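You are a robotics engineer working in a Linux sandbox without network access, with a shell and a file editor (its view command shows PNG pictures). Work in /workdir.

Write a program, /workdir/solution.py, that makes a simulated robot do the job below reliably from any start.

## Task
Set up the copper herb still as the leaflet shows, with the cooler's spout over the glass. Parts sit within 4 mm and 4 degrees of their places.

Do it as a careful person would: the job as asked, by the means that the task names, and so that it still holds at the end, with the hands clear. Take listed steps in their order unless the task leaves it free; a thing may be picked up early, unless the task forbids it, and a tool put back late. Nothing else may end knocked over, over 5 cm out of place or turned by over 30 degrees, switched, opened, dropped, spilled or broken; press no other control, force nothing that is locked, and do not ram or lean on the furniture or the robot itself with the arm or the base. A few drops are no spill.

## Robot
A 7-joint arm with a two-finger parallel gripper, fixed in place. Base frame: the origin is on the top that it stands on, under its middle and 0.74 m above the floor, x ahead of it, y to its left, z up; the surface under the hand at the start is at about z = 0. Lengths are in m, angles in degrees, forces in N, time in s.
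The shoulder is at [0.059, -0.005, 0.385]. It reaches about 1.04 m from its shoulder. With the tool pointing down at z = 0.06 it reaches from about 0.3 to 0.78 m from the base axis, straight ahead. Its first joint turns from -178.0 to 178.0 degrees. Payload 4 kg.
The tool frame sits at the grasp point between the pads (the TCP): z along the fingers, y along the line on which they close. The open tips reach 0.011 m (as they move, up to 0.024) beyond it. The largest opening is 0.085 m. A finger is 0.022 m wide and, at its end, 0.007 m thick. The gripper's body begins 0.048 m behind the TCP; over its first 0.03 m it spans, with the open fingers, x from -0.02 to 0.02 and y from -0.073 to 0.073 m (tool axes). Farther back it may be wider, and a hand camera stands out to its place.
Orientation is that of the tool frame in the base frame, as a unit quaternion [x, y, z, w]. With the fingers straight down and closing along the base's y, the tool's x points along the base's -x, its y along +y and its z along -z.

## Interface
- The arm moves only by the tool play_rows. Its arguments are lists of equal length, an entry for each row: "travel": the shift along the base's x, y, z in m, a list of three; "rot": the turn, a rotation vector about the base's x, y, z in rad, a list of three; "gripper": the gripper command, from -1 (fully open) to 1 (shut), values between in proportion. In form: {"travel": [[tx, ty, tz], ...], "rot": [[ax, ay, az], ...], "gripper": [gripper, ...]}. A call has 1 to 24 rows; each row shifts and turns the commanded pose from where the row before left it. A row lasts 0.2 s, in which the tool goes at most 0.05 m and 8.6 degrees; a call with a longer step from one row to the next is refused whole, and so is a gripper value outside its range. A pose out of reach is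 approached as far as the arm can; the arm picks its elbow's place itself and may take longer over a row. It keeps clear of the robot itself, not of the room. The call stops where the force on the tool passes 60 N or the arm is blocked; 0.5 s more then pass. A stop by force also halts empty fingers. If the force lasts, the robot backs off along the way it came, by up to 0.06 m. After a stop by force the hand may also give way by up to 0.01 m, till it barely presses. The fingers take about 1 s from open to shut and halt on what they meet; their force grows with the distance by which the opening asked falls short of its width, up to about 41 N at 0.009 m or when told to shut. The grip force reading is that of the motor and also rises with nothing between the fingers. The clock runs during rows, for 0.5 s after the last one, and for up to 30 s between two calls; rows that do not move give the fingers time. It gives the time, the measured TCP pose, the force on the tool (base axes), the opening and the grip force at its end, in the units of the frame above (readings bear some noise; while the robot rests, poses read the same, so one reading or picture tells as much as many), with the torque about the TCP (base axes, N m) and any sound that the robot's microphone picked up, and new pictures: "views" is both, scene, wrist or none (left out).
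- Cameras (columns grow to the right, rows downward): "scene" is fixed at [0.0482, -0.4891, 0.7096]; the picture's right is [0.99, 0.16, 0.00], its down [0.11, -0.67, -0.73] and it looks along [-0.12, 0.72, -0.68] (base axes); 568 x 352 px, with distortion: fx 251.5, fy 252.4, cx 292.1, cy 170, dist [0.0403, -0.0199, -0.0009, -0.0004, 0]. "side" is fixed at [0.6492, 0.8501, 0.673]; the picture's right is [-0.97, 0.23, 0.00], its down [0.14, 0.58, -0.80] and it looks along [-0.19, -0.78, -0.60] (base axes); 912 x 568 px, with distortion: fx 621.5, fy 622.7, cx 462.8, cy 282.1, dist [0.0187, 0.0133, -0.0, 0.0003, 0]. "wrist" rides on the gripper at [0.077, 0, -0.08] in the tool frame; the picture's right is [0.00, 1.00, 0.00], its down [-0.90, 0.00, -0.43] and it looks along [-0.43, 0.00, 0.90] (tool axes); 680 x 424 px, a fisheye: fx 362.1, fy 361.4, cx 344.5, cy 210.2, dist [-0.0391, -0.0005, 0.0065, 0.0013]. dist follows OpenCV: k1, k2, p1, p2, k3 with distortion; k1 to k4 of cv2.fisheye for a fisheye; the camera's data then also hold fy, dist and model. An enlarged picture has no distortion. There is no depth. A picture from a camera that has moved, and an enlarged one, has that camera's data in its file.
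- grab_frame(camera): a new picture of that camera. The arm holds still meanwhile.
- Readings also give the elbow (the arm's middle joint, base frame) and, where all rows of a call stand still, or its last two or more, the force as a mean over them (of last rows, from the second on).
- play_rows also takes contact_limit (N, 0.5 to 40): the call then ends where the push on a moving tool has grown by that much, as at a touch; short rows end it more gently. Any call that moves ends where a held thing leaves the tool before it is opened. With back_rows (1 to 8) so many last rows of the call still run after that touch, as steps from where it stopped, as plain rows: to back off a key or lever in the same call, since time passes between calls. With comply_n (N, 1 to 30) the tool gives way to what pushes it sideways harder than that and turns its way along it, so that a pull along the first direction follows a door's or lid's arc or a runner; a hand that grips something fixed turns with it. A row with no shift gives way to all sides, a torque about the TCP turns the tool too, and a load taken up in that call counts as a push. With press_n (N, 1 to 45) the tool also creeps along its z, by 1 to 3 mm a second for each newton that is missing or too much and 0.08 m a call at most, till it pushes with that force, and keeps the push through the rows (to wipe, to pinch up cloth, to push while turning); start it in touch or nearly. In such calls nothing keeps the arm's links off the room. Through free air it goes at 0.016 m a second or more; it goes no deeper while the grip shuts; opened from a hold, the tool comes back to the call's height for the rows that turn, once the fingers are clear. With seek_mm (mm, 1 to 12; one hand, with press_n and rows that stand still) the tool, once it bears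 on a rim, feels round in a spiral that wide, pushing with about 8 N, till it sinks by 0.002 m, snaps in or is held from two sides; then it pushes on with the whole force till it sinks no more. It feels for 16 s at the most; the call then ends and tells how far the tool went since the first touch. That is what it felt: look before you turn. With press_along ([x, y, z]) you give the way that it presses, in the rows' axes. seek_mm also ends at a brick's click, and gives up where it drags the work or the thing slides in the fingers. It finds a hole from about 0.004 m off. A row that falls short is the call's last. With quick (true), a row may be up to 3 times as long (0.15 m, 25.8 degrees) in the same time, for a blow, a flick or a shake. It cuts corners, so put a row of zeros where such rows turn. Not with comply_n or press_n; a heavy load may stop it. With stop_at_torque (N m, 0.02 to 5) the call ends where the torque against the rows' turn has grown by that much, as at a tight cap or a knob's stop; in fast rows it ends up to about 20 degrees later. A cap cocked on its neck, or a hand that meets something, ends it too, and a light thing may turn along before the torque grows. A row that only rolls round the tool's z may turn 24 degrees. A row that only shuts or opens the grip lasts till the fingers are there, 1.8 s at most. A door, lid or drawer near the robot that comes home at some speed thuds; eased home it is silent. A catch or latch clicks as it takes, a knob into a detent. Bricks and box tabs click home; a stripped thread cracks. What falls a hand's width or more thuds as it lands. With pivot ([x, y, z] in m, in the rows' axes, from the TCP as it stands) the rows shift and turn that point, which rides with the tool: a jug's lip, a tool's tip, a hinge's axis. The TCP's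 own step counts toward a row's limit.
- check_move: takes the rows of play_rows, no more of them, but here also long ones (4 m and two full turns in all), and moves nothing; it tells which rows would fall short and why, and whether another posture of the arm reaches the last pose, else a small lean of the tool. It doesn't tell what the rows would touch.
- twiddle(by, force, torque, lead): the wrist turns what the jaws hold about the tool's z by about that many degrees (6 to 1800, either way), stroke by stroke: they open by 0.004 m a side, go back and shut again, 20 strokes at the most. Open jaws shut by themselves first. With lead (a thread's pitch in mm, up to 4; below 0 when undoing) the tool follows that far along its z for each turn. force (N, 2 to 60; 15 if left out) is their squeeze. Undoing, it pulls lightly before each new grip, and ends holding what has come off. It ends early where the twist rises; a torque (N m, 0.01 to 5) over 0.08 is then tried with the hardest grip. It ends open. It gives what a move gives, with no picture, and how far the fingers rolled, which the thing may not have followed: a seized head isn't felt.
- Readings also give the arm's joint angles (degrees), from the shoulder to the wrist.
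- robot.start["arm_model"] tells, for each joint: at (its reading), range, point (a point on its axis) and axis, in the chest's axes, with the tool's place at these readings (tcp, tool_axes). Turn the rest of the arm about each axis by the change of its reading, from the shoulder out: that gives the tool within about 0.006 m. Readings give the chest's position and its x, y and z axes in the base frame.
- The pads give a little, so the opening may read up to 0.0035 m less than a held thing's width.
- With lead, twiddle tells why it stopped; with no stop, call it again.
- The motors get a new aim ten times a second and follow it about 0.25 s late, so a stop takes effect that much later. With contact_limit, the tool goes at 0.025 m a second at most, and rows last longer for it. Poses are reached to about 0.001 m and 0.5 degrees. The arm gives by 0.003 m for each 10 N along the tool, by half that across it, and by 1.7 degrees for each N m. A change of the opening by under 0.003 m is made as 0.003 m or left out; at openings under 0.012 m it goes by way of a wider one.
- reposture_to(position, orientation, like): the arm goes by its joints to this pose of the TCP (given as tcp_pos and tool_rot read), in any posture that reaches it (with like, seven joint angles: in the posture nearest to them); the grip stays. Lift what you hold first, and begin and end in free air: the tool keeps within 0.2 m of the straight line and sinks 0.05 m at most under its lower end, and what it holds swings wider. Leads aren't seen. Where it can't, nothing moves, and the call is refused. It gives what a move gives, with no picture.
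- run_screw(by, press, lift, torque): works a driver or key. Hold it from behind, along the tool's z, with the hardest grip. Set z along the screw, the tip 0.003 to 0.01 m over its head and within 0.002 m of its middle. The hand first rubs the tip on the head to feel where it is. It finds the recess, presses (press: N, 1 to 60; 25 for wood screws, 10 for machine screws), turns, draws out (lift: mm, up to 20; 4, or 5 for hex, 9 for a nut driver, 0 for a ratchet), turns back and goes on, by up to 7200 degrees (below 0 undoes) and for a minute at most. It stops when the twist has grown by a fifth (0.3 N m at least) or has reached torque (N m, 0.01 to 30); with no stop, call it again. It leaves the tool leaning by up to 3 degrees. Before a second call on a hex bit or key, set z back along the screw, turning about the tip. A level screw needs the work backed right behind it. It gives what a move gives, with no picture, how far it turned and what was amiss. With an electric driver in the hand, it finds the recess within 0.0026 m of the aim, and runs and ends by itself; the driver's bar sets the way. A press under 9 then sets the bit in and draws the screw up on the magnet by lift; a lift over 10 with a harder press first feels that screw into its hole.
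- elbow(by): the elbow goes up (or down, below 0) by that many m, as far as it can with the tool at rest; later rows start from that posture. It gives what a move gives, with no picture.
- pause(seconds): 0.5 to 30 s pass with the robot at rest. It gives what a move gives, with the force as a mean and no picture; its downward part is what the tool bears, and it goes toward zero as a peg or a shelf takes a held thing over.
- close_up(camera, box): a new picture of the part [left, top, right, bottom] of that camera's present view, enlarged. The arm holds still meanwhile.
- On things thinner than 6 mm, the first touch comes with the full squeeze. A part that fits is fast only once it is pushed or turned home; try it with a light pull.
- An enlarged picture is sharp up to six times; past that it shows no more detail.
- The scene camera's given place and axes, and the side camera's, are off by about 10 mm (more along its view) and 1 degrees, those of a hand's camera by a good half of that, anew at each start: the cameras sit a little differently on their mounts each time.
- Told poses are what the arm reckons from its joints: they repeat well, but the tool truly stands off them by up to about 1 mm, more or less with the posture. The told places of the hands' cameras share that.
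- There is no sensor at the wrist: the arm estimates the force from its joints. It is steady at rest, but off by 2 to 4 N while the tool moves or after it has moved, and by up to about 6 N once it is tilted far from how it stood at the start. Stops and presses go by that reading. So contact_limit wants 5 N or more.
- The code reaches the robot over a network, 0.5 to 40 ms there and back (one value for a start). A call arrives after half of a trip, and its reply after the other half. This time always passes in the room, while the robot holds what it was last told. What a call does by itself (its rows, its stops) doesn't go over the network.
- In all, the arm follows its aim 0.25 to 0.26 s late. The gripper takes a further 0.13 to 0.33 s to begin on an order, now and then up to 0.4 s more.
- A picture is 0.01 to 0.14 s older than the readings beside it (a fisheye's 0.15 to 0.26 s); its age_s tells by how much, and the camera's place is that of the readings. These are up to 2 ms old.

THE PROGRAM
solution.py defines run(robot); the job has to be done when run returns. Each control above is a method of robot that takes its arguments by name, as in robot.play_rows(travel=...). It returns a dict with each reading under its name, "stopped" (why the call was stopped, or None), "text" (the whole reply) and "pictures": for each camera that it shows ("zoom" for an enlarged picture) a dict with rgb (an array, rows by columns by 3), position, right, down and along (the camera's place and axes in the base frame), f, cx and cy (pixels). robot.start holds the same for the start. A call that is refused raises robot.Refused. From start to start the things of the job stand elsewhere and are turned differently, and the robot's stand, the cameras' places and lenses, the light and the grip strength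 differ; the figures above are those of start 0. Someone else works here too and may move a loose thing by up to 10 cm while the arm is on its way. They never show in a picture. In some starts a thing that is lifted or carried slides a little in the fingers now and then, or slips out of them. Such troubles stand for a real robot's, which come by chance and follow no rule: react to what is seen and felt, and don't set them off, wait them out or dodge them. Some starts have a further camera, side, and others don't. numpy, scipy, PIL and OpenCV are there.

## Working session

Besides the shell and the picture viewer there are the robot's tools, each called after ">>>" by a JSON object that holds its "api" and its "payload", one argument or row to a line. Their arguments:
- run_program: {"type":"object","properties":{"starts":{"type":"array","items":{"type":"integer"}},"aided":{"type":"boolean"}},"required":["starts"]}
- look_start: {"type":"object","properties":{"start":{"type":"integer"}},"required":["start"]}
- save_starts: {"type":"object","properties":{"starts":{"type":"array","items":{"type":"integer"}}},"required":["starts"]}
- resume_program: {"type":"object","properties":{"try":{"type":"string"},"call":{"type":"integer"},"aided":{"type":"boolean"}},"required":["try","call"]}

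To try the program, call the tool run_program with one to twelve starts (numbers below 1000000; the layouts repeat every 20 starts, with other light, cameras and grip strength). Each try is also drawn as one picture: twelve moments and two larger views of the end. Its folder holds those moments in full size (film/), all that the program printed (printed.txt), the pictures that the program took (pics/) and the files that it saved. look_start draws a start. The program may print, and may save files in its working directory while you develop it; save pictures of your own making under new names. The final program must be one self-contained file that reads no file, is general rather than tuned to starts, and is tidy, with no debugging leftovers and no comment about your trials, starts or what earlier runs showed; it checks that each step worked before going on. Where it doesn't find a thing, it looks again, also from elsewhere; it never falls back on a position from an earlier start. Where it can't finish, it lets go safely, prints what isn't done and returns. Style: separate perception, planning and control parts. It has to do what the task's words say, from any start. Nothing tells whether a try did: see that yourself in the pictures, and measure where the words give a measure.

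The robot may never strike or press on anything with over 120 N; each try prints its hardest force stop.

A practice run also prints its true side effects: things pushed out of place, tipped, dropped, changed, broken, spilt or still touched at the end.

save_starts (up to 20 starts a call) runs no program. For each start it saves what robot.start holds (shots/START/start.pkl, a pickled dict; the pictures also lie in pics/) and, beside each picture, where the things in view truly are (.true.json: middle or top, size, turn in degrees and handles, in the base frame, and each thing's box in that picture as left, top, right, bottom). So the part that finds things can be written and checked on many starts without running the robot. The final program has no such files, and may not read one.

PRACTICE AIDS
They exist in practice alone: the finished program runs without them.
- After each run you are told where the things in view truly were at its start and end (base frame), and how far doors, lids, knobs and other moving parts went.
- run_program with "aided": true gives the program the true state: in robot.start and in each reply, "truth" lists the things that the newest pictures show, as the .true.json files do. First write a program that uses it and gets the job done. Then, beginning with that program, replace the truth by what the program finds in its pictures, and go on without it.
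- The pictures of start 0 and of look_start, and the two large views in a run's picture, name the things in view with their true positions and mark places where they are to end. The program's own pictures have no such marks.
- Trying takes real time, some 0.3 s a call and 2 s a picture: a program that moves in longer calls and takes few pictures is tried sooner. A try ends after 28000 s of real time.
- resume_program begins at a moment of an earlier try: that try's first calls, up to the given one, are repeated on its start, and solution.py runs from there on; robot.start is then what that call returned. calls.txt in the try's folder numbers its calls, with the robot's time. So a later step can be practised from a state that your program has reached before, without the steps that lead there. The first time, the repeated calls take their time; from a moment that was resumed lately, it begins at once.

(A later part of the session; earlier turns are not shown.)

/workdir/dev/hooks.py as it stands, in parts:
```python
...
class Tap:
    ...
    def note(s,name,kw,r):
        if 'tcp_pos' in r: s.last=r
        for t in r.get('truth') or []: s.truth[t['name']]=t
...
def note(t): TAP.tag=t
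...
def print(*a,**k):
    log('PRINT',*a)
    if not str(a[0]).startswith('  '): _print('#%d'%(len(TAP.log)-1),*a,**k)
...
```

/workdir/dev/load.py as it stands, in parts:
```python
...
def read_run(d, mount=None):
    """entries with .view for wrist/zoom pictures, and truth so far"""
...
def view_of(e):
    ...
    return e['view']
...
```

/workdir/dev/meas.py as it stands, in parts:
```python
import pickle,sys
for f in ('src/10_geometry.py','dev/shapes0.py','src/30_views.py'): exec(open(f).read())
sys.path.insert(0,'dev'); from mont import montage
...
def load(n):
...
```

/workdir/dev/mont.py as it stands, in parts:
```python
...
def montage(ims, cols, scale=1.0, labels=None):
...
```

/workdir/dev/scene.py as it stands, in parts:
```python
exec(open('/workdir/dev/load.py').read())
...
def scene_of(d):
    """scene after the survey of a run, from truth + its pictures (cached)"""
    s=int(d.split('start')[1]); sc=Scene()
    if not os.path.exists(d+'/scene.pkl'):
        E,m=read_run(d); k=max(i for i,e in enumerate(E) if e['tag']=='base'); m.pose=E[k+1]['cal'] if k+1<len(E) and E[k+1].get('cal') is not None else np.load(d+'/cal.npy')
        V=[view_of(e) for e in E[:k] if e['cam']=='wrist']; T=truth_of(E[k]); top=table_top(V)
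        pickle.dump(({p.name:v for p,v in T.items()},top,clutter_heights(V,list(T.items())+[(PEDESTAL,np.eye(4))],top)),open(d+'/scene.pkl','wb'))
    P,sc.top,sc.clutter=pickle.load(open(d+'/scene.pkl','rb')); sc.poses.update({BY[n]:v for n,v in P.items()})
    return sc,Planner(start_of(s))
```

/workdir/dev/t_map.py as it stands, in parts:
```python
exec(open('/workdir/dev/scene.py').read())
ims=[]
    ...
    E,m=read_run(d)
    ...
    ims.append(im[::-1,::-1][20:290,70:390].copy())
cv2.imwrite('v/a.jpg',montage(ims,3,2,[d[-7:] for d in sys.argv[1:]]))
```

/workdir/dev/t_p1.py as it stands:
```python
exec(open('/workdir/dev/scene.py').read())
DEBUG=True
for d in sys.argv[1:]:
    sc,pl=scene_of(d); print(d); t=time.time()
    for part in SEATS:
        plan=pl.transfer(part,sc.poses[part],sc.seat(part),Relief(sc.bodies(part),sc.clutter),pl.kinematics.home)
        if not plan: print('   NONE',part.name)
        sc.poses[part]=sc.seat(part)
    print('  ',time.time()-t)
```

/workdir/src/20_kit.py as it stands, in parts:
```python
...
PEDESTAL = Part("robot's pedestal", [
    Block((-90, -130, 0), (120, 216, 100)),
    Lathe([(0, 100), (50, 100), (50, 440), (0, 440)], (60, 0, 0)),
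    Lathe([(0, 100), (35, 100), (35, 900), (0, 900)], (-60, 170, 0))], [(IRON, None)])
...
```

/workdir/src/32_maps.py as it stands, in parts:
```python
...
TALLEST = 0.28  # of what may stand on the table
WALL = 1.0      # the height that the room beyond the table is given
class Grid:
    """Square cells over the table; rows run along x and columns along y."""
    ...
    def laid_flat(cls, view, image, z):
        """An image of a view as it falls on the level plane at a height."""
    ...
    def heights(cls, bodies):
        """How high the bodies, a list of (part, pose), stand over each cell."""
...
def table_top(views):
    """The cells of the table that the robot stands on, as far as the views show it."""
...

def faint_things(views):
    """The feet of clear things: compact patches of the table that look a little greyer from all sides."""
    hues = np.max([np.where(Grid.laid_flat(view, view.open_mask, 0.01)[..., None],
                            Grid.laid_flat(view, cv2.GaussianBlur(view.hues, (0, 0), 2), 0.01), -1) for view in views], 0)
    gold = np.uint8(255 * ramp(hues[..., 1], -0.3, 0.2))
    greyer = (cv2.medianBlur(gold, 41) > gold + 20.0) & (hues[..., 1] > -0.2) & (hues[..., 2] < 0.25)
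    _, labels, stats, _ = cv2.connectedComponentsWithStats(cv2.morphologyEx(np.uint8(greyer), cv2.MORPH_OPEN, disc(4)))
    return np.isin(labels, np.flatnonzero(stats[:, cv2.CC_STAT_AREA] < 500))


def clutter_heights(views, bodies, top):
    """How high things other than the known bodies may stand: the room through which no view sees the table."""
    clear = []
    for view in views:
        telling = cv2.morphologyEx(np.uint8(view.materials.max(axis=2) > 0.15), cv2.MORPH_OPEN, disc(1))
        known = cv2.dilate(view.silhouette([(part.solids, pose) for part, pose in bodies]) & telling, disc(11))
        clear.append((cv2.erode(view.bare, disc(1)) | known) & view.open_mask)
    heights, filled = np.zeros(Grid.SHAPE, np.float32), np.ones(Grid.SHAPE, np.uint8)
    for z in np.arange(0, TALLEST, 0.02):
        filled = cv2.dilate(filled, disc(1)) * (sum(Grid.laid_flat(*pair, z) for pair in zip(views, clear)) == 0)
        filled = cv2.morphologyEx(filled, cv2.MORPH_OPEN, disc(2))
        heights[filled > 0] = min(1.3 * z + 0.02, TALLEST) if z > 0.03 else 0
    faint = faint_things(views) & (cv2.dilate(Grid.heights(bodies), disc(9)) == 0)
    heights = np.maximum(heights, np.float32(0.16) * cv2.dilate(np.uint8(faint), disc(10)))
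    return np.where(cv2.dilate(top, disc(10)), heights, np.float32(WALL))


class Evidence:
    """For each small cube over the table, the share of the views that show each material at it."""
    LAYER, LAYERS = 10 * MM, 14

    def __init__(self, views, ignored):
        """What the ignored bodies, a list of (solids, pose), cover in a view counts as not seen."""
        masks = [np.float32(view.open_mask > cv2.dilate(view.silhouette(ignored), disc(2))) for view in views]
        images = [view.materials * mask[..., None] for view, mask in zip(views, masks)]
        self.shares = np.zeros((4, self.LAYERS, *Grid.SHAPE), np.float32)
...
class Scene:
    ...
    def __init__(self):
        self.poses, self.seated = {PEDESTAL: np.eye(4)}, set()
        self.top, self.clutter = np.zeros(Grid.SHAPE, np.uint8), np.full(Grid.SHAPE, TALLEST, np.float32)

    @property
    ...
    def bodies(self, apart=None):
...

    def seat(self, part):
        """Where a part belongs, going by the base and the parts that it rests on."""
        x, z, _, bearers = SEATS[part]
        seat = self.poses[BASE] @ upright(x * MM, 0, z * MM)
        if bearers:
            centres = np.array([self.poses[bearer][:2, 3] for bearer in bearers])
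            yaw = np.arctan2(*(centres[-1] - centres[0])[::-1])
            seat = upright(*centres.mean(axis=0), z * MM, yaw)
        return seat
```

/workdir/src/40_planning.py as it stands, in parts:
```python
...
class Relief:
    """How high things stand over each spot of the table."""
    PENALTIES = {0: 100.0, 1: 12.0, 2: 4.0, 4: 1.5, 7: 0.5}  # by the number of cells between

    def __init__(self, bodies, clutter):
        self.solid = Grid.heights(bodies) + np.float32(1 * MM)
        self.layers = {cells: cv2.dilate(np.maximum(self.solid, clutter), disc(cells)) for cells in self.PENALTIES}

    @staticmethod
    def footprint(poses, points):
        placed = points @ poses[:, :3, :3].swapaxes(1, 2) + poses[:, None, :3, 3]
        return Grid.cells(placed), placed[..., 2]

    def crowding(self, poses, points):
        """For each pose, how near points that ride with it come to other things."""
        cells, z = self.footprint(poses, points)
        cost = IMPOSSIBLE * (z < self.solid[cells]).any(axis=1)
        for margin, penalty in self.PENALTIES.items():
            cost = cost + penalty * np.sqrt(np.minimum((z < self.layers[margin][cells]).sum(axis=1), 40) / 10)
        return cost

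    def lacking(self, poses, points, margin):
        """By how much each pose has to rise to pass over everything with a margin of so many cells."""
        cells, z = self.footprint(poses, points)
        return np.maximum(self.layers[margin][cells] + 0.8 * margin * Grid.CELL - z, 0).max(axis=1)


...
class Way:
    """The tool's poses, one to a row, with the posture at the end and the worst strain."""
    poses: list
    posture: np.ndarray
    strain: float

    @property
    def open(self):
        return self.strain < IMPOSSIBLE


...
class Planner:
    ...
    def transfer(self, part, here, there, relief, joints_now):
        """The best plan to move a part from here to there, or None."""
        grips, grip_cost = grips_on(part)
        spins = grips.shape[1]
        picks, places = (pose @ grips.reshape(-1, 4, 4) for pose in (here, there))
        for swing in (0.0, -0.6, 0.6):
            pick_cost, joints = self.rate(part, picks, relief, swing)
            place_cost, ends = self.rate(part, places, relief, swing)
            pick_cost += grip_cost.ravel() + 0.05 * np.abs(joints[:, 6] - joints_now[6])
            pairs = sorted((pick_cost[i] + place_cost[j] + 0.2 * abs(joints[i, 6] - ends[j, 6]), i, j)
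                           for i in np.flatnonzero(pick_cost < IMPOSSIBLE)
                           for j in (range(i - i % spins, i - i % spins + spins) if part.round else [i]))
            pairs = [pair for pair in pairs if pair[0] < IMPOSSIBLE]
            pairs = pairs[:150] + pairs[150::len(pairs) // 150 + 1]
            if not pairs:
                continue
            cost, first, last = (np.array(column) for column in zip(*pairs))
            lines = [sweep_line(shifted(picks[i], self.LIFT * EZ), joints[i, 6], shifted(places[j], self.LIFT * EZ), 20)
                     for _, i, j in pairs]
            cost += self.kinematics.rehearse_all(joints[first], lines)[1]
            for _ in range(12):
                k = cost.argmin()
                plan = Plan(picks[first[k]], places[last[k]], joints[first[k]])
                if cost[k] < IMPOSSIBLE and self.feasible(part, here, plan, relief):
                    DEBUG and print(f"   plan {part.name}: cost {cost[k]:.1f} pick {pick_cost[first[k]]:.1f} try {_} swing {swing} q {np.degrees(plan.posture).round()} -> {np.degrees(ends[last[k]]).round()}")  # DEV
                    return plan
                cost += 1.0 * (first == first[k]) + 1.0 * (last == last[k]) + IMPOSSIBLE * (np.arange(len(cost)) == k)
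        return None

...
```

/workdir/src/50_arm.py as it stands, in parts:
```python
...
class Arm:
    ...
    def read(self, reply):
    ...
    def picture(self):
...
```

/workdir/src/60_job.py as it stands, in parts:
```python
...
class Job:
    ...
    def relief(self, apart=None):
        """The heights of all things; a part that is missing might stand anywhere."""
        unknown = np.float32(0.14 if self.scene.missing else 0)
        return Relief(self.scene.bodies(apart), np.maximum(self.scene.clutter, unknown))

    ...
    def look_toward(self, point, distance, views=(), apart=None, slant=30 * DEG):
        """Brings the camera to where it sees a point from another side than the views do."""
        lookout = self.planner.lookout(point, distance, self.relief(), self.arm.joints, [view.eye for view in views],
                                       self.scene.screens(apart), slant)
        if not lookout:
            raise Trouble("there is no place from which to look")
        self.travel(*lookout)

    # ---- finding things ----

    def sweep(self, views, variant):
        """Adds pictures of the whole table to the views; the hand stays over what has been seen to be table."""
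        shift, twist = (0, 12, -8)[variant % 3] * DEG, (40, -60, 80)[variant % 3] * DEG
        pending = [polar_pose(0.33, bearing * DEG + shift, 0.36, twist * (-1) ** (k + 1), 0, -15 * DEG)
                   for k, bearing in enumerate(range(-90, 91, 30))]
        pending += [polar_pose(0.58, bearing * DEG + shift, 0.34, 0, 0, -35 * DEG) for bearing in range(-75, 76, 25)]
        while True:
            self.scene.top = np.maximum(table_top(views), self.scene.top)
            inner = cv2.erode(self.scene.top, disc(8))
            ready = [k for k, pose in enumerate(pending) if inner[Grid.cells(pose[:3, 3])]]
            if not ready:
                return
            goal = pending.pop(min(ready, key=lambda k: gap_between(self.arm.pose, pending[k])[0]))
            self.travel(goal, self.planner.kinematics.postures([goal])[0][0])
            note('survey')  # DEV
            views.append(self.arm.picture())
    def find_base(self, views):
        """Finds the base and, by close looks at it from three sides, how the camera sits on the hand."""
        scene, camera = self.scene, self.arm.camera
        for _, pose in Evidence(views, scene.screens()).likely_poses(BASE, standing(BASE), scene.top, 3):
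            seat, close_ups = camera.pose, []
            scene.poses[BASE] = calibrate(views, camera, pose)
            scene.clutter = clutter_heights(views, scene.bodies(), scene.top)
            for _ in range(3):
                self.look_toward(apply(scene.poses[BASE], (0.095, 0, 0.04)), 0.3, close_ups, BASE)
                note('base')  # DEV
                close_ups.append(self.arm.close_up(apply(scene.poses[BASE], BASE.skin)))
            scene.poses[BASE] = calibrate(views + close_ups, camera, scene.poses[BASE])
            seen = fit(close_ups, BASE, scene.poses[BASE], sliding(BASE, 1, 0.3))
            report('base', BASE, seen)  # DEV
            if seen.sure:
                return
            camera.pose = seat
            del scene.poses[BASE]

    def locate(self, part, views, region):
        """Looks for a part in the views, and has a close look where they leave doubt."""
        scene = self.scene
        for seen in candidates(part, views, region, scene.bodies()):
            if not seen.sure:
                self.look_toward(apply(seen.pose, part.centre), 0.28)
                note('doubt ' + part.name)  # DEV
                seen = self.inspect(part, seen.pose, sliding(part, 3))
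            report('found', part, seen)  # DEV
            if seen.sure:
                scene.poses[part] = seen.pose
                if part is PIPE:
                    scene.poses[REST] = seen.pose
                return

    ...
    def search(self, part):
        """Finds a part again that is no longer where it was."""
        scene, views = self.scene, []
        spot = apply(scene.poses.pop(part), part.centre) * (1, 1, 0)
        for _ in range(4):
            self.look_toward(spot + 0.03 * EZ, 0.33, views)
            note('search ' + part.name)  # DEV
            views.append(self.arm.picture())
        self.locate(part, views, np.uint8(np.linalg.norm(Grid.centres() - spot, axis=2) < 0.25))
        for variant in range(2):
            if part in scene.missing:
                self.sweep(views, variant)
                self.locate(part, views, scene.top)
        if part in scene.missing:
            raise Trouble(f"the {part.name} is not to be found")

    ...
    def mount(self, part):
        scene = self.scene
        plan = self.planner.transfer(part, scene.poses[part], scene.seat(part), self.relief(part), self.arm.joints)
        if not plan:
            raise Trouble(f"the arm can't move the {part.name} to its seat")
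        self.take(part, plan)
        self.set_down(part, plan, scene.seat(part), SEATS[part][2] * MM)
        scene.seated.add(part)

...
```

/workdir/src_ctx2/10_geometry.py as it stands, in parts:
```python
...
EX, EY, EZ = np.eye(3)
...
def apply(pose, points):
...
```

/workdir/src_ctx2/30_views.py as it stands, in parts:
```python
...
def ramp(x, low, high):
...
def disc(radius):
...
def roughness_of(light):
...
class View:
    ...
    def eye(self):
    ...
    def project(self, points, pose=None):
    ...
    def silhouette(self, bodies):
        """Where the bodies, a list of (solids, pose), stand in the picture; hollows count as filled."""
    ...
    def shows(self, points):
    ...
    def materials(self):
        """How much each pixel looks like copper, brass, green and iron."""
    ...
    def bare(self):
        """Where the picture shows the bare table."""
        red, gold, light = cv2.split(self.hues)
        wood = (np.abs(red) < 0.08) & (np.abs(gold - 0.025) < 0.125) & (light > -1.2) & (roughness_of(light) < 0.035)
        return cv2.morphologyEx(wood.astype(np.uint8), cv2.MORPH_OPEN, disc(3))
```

View /workdir/v/a.jpg

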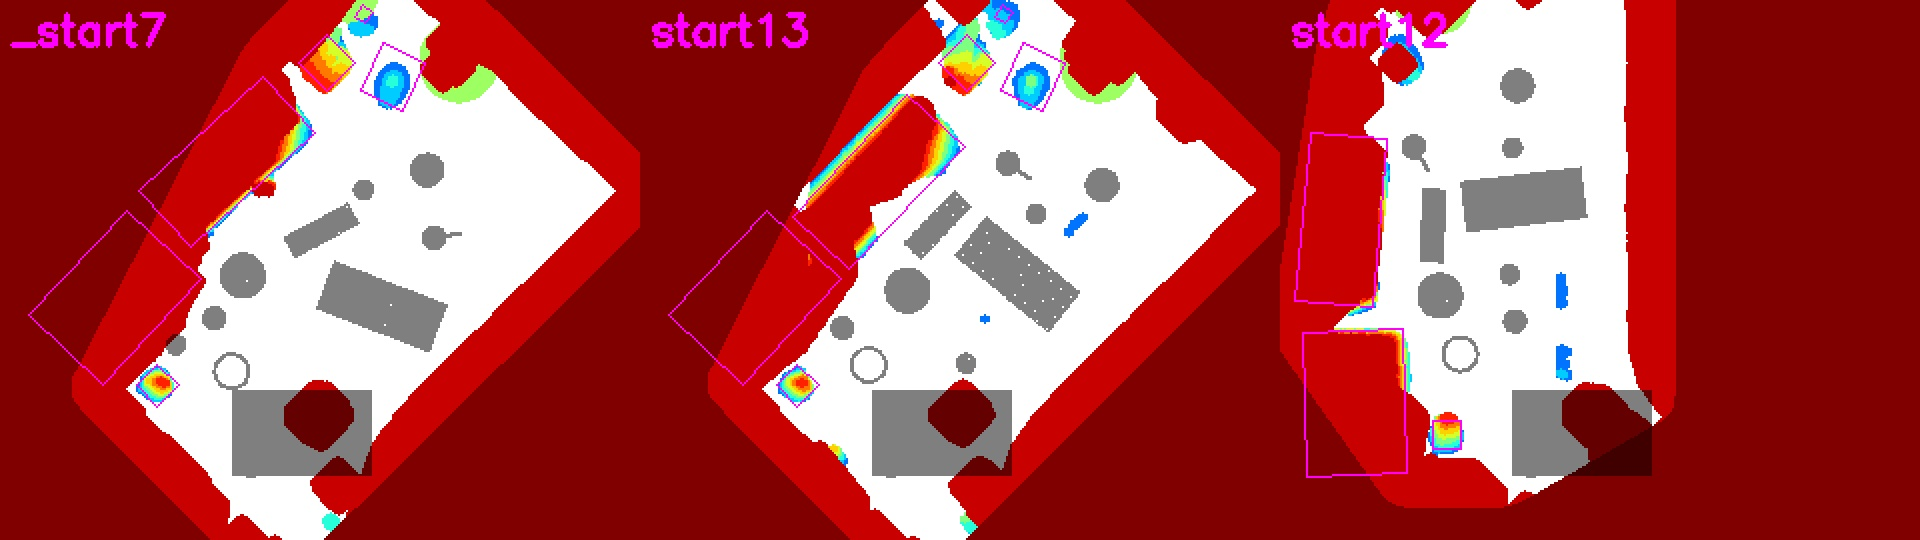

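```bash
cd /workdir && python - <<'EOF'
exec(open('/workdir/dev/load.py').read())
E,m=read_run('runs/010_start7'); m.pose=np.load('runs/010_start7/cal.npy'); ims=[]
for e in E:
    if e['cam']!='wrist': continue
    v=view_of(e); p=np.array([[0.235,0.40,0]])
    if v.shows(p)[0]:
        im=v.rgb[...,::-1].copy(); cv2.drawContours(im,cv2.findContours(v.bare&v.open_mask,cv2.RETR_LIST,cv2.CHAIN_APPROX_NONE)[0],-1,(255,0,0),1); cv2.circle(im,v.project(p)[0].astype(int),4,(255,0,255),-1); ims.append(im)
cv2.imwrite('v/a.jpg',montage(ims,3,0.9,['']*len(ims)))
EOF
```

```text
(no output)
```

View /workdir/v/a.jpg

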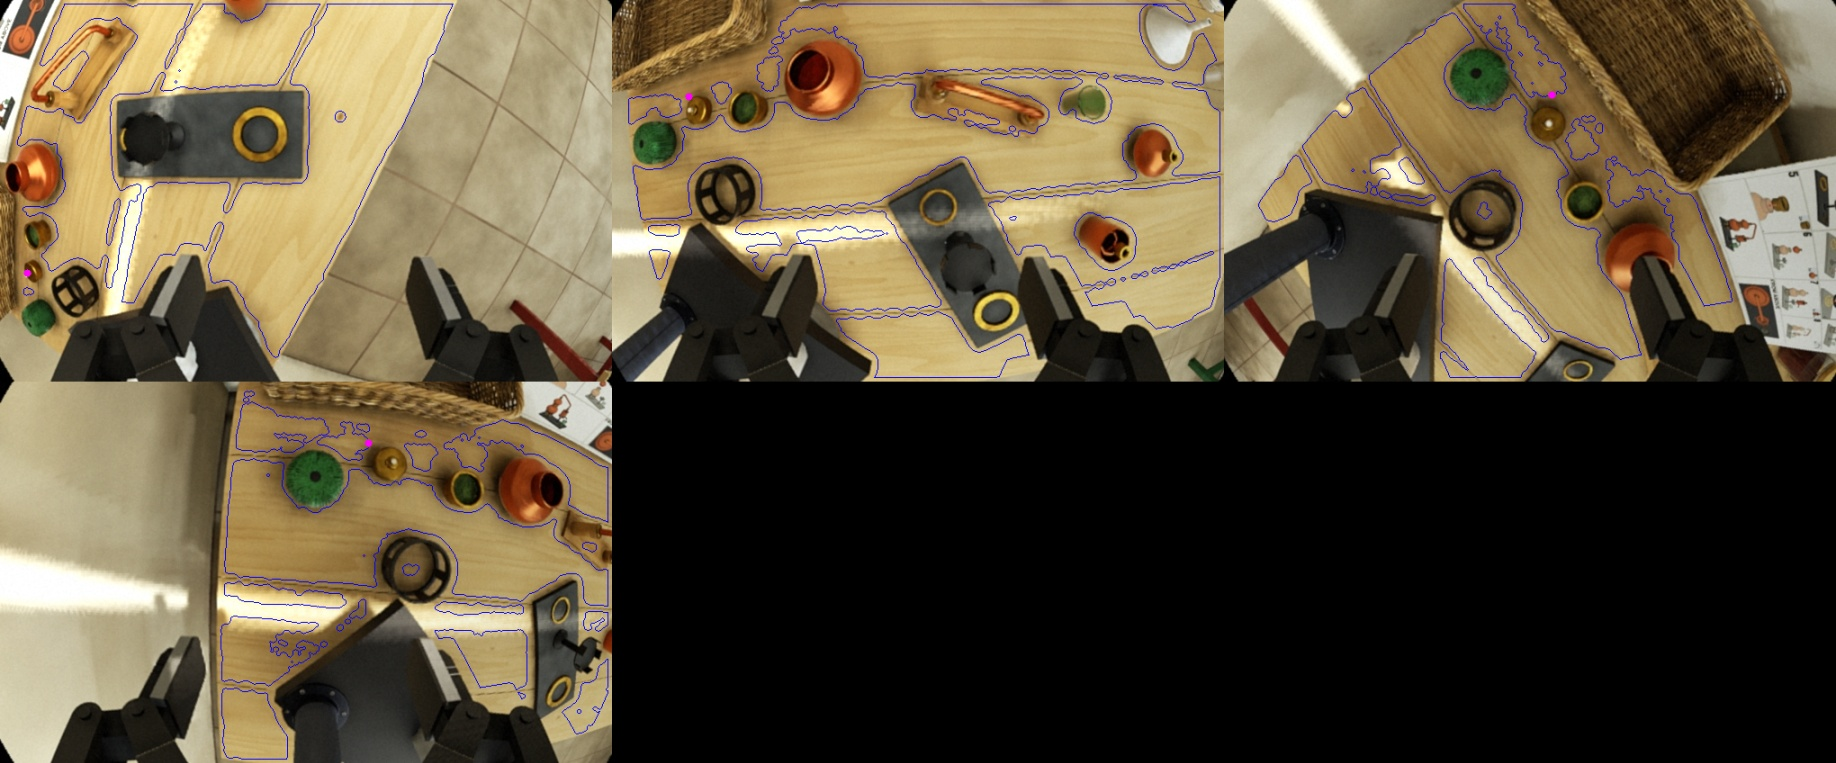

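```bash
cd /workdir && python - <<'EOF'
exec(open('/workdir/dev/load.py').read())
E,m=read_run('runs/010_start7'); m.pose=np.load('runs/010_start7/cal.npy')
for e in E:
    if e['cam']!='wrist': continue
    v=view_of(e); p=np.array([[0.235,0.40,0],[0.27,0.39,0],[0.30,0.36,0],[0.2,0.45,0],[.35,.31,0]])
    if v.shows(p)[0]:
        h=v.hues; r=roughness_of(h[...,2]); print(np.c_[v.read(h,v.project(p)),v.read(r,v.project(p))].round(3).tolist().__str__()[:0],np.c_[v.read(h,v.project(p)),10*v.read(r,v.project(p))].ravel())
EOF
```

```text
 [ 0.09  0.   -0.55  2.51  0.09  0.04 -0.41  0.5   0.09  0.08 -0.38  0.84  0.06  0.03 -0.25  0.28  0.07  0.07 -0.29  0.26]
 [ 0.08  0.   -0.57  0.68  0.1   0.02 -0.44  0.18  0.09  0.06 -0.45  0.16  0.06  0.02 -0.34  0.18  0.08  0.05 -0.35  0.08]
 [ 0.07 -0.05 -0.61  0.21  0.1  -0.06 -0.57  0.17  0.08 -0.   -0.54  0.16  0.06 -0.02 -0.44  0.14  0.07 -0.02 -0.54  0.09]
 [ 0.08 -0.02 -0.6   0.27  0.08  0.   -0.56  0.15  0.08  0.02 -0.5   0.17  0.07 -0.   -0.47  0.07  0.06  0.01 -0.46  0.08]
```

```bash
cd /workdir && python - <<'EOF'
def rep(a,b):
    global s
    assert s.count(a)==1,(s.count(a),a); s=s.replace(a,b)
p='src/30_views.py'; s=open(p).read()
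rep('''        wood = (np.abs(red) < 0.08) & (np.abs(gold - 0.025) < 0.125) & (light > -1.2) & (roughness_of(light) < 0.035)
''','''        wood = (red > -0.08) & (red < 0.08 + 0.05 * ramp(-light, 0, 0.5)) & (np.abs(gold - 0.025) < 0.125)
        wood &= (light > -1.2) & (roughness_of(light) < 0.035)
''')
open(p,'w').write(s)
p='src/32_maps.py'; s=open(p).read()
rep('''    return np.where(cv2.dilate(top, disc(10)), heights''','''    heights[cv2.dilate(Grid.heights([(PEDESTAL, np.eye(4))]), disc(4)) > 0] = 0
    return np.where(cv2.dilate(top, disc(10)), heights''')
open(p,'w').write(s)
EOF
rm runs/*/scene.pkl; sed -i 's/montage(ims,3,2,/montage(ims,4,1.5,/' dev/t_map.py; python dev/t_map.py runs/01[01]_*; python dev/t_p1.py runs/01[01]_* > v/p.txt; grep -v 'cost [0-7]\.. pick .* try 0 swing 0.0' v/p.txt | grep -v '^   [0-9]' | cut -c1-150 | grep -B1 plan
```

```text
runs/010_start12
   plan pipe: cost 53.4 pick 51.5 try 0 swing 0.0 q [ 53.  75.   0.  17.  19. 103. -44.] -> [15. 16.  0. 99. -5. 42. 95.]
--
runs/010_start7
   plan spirit burner: cost 236.3 pick 236.3 try 0 swing 0.0 q [63. 45.  0. 99. -1. 48. -2.] -> [-47.  39.   0. 111.  -1.  42.  -3.]
runs/010_start9
   plan glass: cost 13.0 pick 0.3 try 0 swing 0.0 q [-45.  37.   0. 110.   5.  45.  13.] -> [ 62.  25.   0. 132.  20.  31.  40.]
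--
runs/011_start13
   plan herb basket: cost 12.9 pick 11.5 try 0 swing 0.0 q [103.  51.   0. 140.  94.  44. -16.] -> [-8. 46.  0. 84. 25. 87. 28.]
```

View /workdir/v/a.jpg

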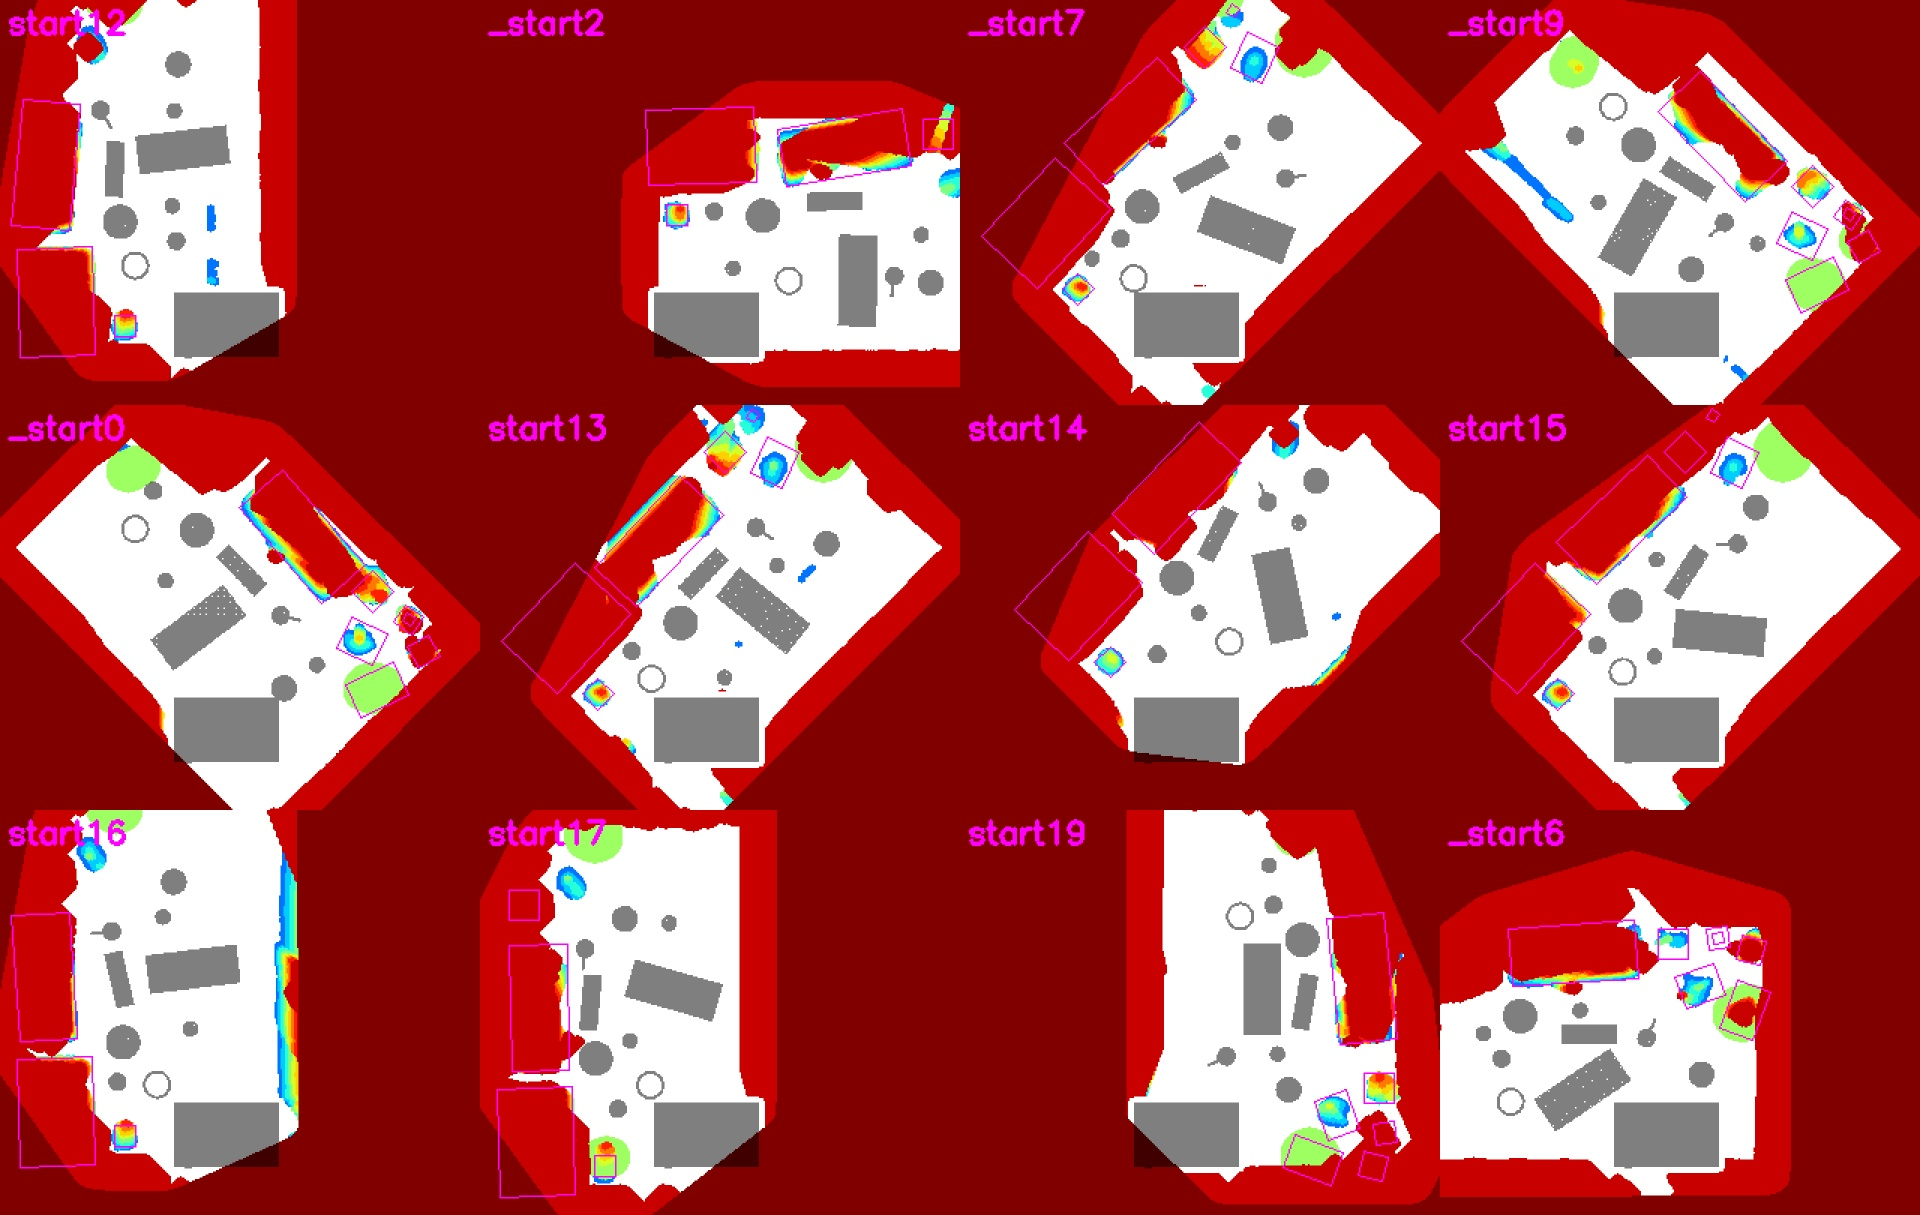

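```bash
cd /workdir && python - <<'EOF'
def rep(a,b):
    global s
    assert s.count(a)==1,(s.count(a),a); s=s.replace(a,b)
p='src/32_maps.py'; s=open(p).read()
a=s.index('def faint_things('); b=s.index('class Evidence:')
s=s[:a]+'''class Clutter:
    """Where things other than the kit may stand: in the room through which no view has seen the table."""
    LEVELS = np.arange(0, TALLEST, 0.02)

    def __init__(self):
        self.clear = np.zeros((len(self.LEVELS), *Grid.SHAPE), np.uint8)
        self.hues = np.full((*Grid.SHAPE, 3), -1, np.float32)
        self.near_kit = np.zeros(Grid.SHAPE, bool)

    def add(self, views, bodies):
        """Takes in views, with the known bodies as they stood then."""
        self.near_kit |= cv2.dilate(Grid.heights(bodies), disc(9)) > 0
        for view in views:
            telling = cv2.morphologyEx(np.uint8(view.materials.max(axis=2) > 0.15), cv2.MORPH_OPEN, disc(1))
            known = cv2.dilate(view.silhouette([(part.solids, pose) for part, pose in bodies]) & telling, disc(11))
            clear = (cv2.erode(view.bare, disc(1)) | known) & view.open_mask
            self.clear |= np.array([Grid.laid_flat(view, clear, z) for z in self.LEVELS])
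            hues = Grid.laid_flat(view, cv2.GaussianBlur(view.hues, (0, 0), 2), 0.01)
            np.maximum(self.hues, hues, out=self.hues, where=Grid.laid_flat(view, view.open_mask, 0.01)[..., None] > 0)

    def faint_things(self):
        """The feet of clear things: compact patches of the table that look a little greyer from all sides."""
        gold = np.uint8(255 * ramp(self.hues[..., 1], -0.3, 0.2))
        greyer = (cv2.medianBlur(gold, 41) > gold + 20.0) & (self.hues[..., 1] > -0.2) & (self.hues[..., 2] < 0.25)
        patches = cv2.morphologyEx(np.uint8(greyer), cv2.MORPH_OPEN, disc(4))
        _, labels, stats, _ = cv2.connectedComponentsWithStats(patches)
        return np.isin(labels, np.flatnonzero(stats[:, cv2.CC_STAT_AREA] < 500)) & ~self.near_kit

    def heights(self, top):
        heights = np.float32(0.16) * cv2.dilate(np.uint8(self.faint_things()), disc(10))
        off_robot = cv2.dilate(Grid.heights([(PEDESTAL, np.eye(4))]), disc(4)) == 0
        filled = np.ones(Grid.SHAPE, np.uint8)
        for z, clear in zip(self.LEVELS, self.clear):
            filled = cv2.morphologyEx(cv2.dilate(filled, disc(1)) * (off_robot & (clear == 0)), cv2.MORPH_OPEN, disc(2))
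            if z > 0.03:
                heights = np.maximum(heights, np.float32(min(1.3 * z + 0.02, TALLEST)) * filled)
        return np.where(cv2.dilate(top, disc(10)), heights, np.float32(WALL))


'''+s[b:]
rep('''        self.top, self.clutter = np.zeros(Grid.SHAPE, np.uint8), np.full(Grid.SHAPE, TALLEST, np.float32)
''','''        self.top, self.clutter = np.zeros(Grid.SHAPE, np.uint8), Clutter()
        self.clutter_heights = np.full(Grid.SHAPE, TALLEST, np.float32)
''')
rep('''    def seat(self, part):''','''    def map_clutter(self, views):
        self.clutter.add(views, self.bodies())
        self.clutter_heights = self.clutter.heights(self.top)

    def seat(self, part):''')
open(p,'w').write(s)

p='src/40_planning.py'; s=open(p).read()
rep("PENALTIES = {0: 100.0, 1: 12.0, 2: 4.0, 4: 1.5, 7: 0.5}  # by the number of cells between","PENALTIES = {-8: 40.0, -4: 30.0, 0: 30.0, 1: 12.0, 2: 4.0, 4: 1.5, 7: 0.5}  # by the number of cells between")
rep('''        self.layers = {cells: cv2.dilate(np.maximum(self.solid, clutter), disc(cells)) for cells in self.PENALTIES}
''','''        self.layers = {cells: (cv2.dilate if cells > 0 else cv2.erode)(np.maximum(self.solid, clutter), disc(abs(cells)))
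                       for cells in self.PENALTIES}
''')
rep("cost = cost + penalty * np.sqrt(np.minimum((z < self.layers[margin][cells]).sum(axis=1), 40) / 10)","cost = cost + penalty * np.log1p((z < self.layers[margin][cells]).sum(axis=1) / 5) / 2")
rep("    posture: np.ndarray\n\n\nclass Planner","    posture: np.ndarray\n    cost: float\n\n\nclass Planner")
rep("joints[first[k]])","joints[first[k]], cost[k])")
open(p,'w').write(s)

p='src/60_job.py'; s=open(p).read()
rep("np.maximum(self.scene.clutter, unknown)","np.maximum(self.scene.clutter_heights, unknown)")
rep("            scene.clutter = clutter_heights(views, scene.bodies(), scene.top)\n            for _","            scene.map_clutter(views)\n            for _")
rep("                scene.clutter = clutter_heights(views, scene.bodies(), scene.top)\n","                scene.clutter = Clutter()\n                scene.map_clutter(views)\n")
rep('''        scene, views = self.scene, []
        spot = apply(scene.poses.pop(part), part.centre) * (1, 1, 0)
        for _ in range(4):
            self.look_toward(spot + 0.03 * EZ, 0.33, views)
            note('search ' + part.name)  # DEV
            views.append(self.arm.picture())
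''','''        scene = self.scene
        spot = apply(scene.poses.pop(part), part.centre) * (1, 1, 0)
        note('search ' + part.name)  # DEV
        views = self.look_around(spot, 4)
''')
rep('''    # ---- finding things ----
''','''    # ---- finding things ----

    def look_around(self, spot, count):
        """Pictures of a spot on the table from several sides."""
        views = []
        for _ in range(count):
            self.look_toward(np.r_[spot[:2], 0.03], 0.33, views)
            views.append(self.arm.picture())
        return views
''')
rep('''        if not plan:
            raise''','''        if not plan or plan.cost > 15:
            note('tight ' + part.name)  # DEV
            scene.map_clutter(self.look_around(scene.poses[part][:3, 3], 3))
            plan = self.planner.transfer(part, scene.poses[part], scene.seat(part), self.relief(part), self.arm.joints)
        if not plan:
            raise''')
open(p,'w').write(s)
p='dev/scene.py'; s=open(p).read()
rep("top=table_top(V)\n","top=table_top(V); C=Clutter(); C.add(V,list(T.items())+[(PEDESTAL,np.eye(4))])\n")
rep("clutter_heights(V,list(T.items())+[(PEDESTAL,np.eye(4))],top)","C.heights(top)")
rep("P,sc.top,sc.clutter=","P,sc.top,sc.clutter_heights=")
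open(p,'w').write(s)
EOF
sed -i 's/sc\.clutter\b/sc.clutter_heights/g' dev/t_p1.py dev/t_map.py; rm runs/*/scene.pkl;  python dev/t_p1.py runs/01[01]_* > v/p.txt; grep -v 'cost [0-7]\.. pick .* try 0 swing 0.0' v/p.txt | grep -v '^   [0-9]' | cut -c1-150 | grep -B1 plan; ./mk.sh dev
```

```text
runs/010_start12
   plan pipe: cost 16.8 pick 14.9 try 0 swing 0.0 q [ 53.  75.   0.  17.  19. 103. -44.] -> [15. 16.  0. 99. -5. 42. 95.]
--
runs/010_start7
   plan spirit burner: cost 90.0 pick 89.1 try 10 swing 0.0 q [  30.   46.    0.  140. -113.   36.    9.] -> [-42.  57.   0.  81.   3.  76.   4.]
runs/010_start9
   plan glass: cost 9.7 pick 0.3 try 0 swing 0.0 q [-45.  37.   0. 110.   5.  45.  13.] -> [ 62.  25.   0. 132.  20.  31.  40.]
--
runs/011_start13
   plan herb basket: cost 10.0 pick 8.6 try 0 swing 0.0 q [103.  51.   0. 140.  94.  44. -16.] -> [-8. 46.  0. 84. 25. 87. 28.]
1595 solution.py
```

>>> {"api": "run_program", "payload": {
  "starts": [0,7,12,13],
  "aided": true
}}

```text
start 0: the program ran to its end; ended at 466 s after 265 calls; force stops 0; side effects: none; picture: runs/013_start0/film.png
truly, at the start (base frame, m): still base middle [0.355, 0.136, 0.058], turned 127.0 degrees; spirit burner middle [0.512, 0.245, 0.02], turned -6.0 degrees; iron pot stand middle [0.684, 0.347, 0.029], turned -154.0 degrees; copper still pot middle [0.68, 0.142, 0.047], turned -151.0 degrees; herb basket middle [0.811, 0.286, 0.022], turned -132.0 degrees; copper onion dome middle [0.153, -0.149, 0.044], turned 145.0 degrees; liqueur glass middle [0.231, -0.259, 0.034], turned 147.0 degrees; copper cooler middle [0.391, -0.158, 0.053], turned -104.0 degrees; swan neck pipe middle [0.546, -0.008, 0.074], turned -136.0 degrees; pipe rest middle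 [0.546, -0.008, 0.04], turned -136.0 degrees
truly, at the end (base frame, m): still base middle [0.355, 0.136, 0.058], turned 127.0 degrees; spirit burner middle [0.41, 0.064, 0.035], turned -28.0 degrees; iron pot stand middle [0.409, 0.064, 0.044], turned 107.0 degrees; copper still pot middle [0.409, 0.063, 0.113], turned -150.0 degrees; herb basket middle [0.408, 0.063, 0.154], turned -57.0 degrees; copper onion dome middle [0.408, 0.063, 0.21], turned -111.0 degrees; liqueur glass middle [0.289, 0.226, 0.049], turned -72.0 degrees; copper cooler middle [0.317, 0.19, 0.153], turned 126.0 degrees; swan neck pipe middle [0.368, 0.118, 0.249], turned 125.0 degrees; pipe rest middle [0.546, -0.008, 0.04], turned -136.0 degrees
#101 the pot stand is not where it was

start 7: the program ran to its end; ended at 695 s after 396 calls; force stops 0; side effects: none; picture: runs/013_start7/film.png
truly, at the start (base frame, m): still base middle [0.331, -0.157, 0.058], turned 69.0 degrees; spirit burner middle [0.235, 0.357, 0.02], turned -150.0 degrees; iron pot stand middle [0.169, 0.218, 0.029], turned 128.0 degrees; copper still pot middle [0.408, 0.19, 0.047], turned -48.0 degrees; herb basket middle [0.302, 0.262, 0.022], turned -65.0 degrees; copper onion dome middle [0.672, -0.271, 0.044], turned -167.0 degrees; liqueur glass middle [0.623, -0.111, 0.034], turned -20.0 degrees; copper cooler middle [0.506, -0.308, 0.053], turned -81.0 degrees; swan neck pipe middle [0.521, -0.006, 0.074], turned -62.0 degrees; pipe rest middle [0.521, -0.006, 0.04], turned -62.0 degrees; leaflet middle [0.692, 0.23, 0.133], turned -47.0 degrees
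truly, at the end (base frame, m): still base middle [0.331, -0.157, 0.058], turned 69.0 degrees; spirit burner middle [0.3, -0.242, 0.035], turned -64.0 degrees; iron pot stand middle [0.299, -0.242, 0.044], turned 78.0 degrees; copper still pot middle [0.299, -0.242, 0.113], turned -123.0 degrees; herb basket middle [0.3, -0.242, 0.154], turned -52.0 degrees; copper onion dome middle [0.3, -0.242, 0.21], turned -152.0 degrees; liqueur glass middle [0.37, -0.053, 0.049], turned -56.0 degrees; copper cooler middle [0.354, -0.095, 0.153], turned 70.0 degrees; swan neck pipe middle [0.324, -0.179, 0.249], turned 70.0 degrees; pipe rest middle [0.521, -0.006, 0.04], turned -62.0 degrees
#88 the glass is not where it was
#114 the glass is not where it was
#151 the glass is not where it was

start 12: the program ran to its end; ended at 397 s after 244 calls; force stops 0; side effects: none; picture: runs/013_start12/film.png
truly, at the start (base frame, m): still base middle [0.598, 0.188, 0.058], turned 97.0 degrees; spirit burner middle [0.411, 0.223, 0.02], turned 79.0 degrees; iron pot stand middle [0.212, 0.347, 0.029], turned 92.0 degrees; copper still pot middle [0.358, 0.397, 0.047], turned 103.0 degrees; herb basket middle [0.294, 0.21, 0.022], turned 23.0 degrees; copper onion dome middle [0.883, 0.203, 0.044], turned -72.0 degrees; liqueur glass middle [0.728, 0.216, 0.034], turned 126.0 degrees; copper cooler middle [0.713, 0.452, 0.053], turned -148.0 degrees; swan neck pipe middle [0.533, 0.415, 0.074], turned -2.0 degrees; pipe rest middle [0.533, 0.415, 0.04], turned -2.0 degrees
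truly, at the end (base frame, m): still base middle [0.598, 0.188, 0.058], turned 97.0 degrees; spirit burner middle [0.61, 0.099, 0.035], turned 71.0 degrees; iron pot stand middle [0.609, 0.099, 0.044], turned 41.0 degrees; copper still pot middle [0.609, 0.099, 0.113], turned 58.0 degrees; herb basket middle [0.609, 0.099, 0.154], turned -7.0 degrees; copper onion dome middle [0.609, 0.099, 0.21], turned -118.0 degrees; liqueur glass middle [0.584, 0.3, 0.049], turned 88.0 degrees; copper cooler middle [0.59, 0.253, 0.153], turned 97.0 degrees; swan neck pipe middle [0.6, 0.165, 0.249], turned 97.0 degrees; pipe rest middle [0.533, 0.415, 0.04], turned -2.0 degrees

start 13: the program ran to its end; ended at 389 s after 234 calls; force stops 0; side effects: none; picture: runs/013_start13/film.png
truly, at the start (base frame, m): still base middle [0.412, -0.146, 0.058], turned 51.0 degrees; spirit burner middle [0.189, -0.018, 0.02], turned 179.0 degrees; iron pot stand middle [0.185, 0.226, 0.029], turned 57.0 degrees; copper still pot middle [0.371, 0.128, 0.047], turned -44.0 degrees; herb basket middle [0.277, 0.291, 0.022], turned 96.0 degrees; copper onion dome middle [0.635, -0.358, 0.044], turned 63.0 degrees; liqueur glass middle [0.562, -0.193, 0.034], turned -16.0 degrees; copper cooler middle [0.677, -0.139, 0.053], turned -125.0 degrees; swan neck pipe middle [0.535, 0.053, 0.074], turned -44.0 degrees
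truly, at the end (base frame, m): still base middle [0.412, -0.146, 0.058], turned 51.0 degrees; spirit burner middle [0.356, -0.217, 0.035], turned 111.0 degrees; iron pot stand middle [0.355, -0.217, 0.044], turned 4.0 degrees; copper still pot middle [0.355, -0.217, 0.113], turned -105.0 degrees; herb basket middle [0.355, -0.217, 0.154], turned -53.0 degrees; copper onion dome middle [0.356, -0.217, 0.21], turned 62.0 degrees; liqueur glass middle [0.483, -0.06, 0.049], turned 5.0 degrees; copper cooler middle [0.454, -0.096, 0.153], turned 51.0 degrees; swan neck pipe middle [0.399, -0.165, 0.249], turned 52.0 degrees; pipe rest middle [0.535, 0.053, 0.04], turned -44.0 degrees
```

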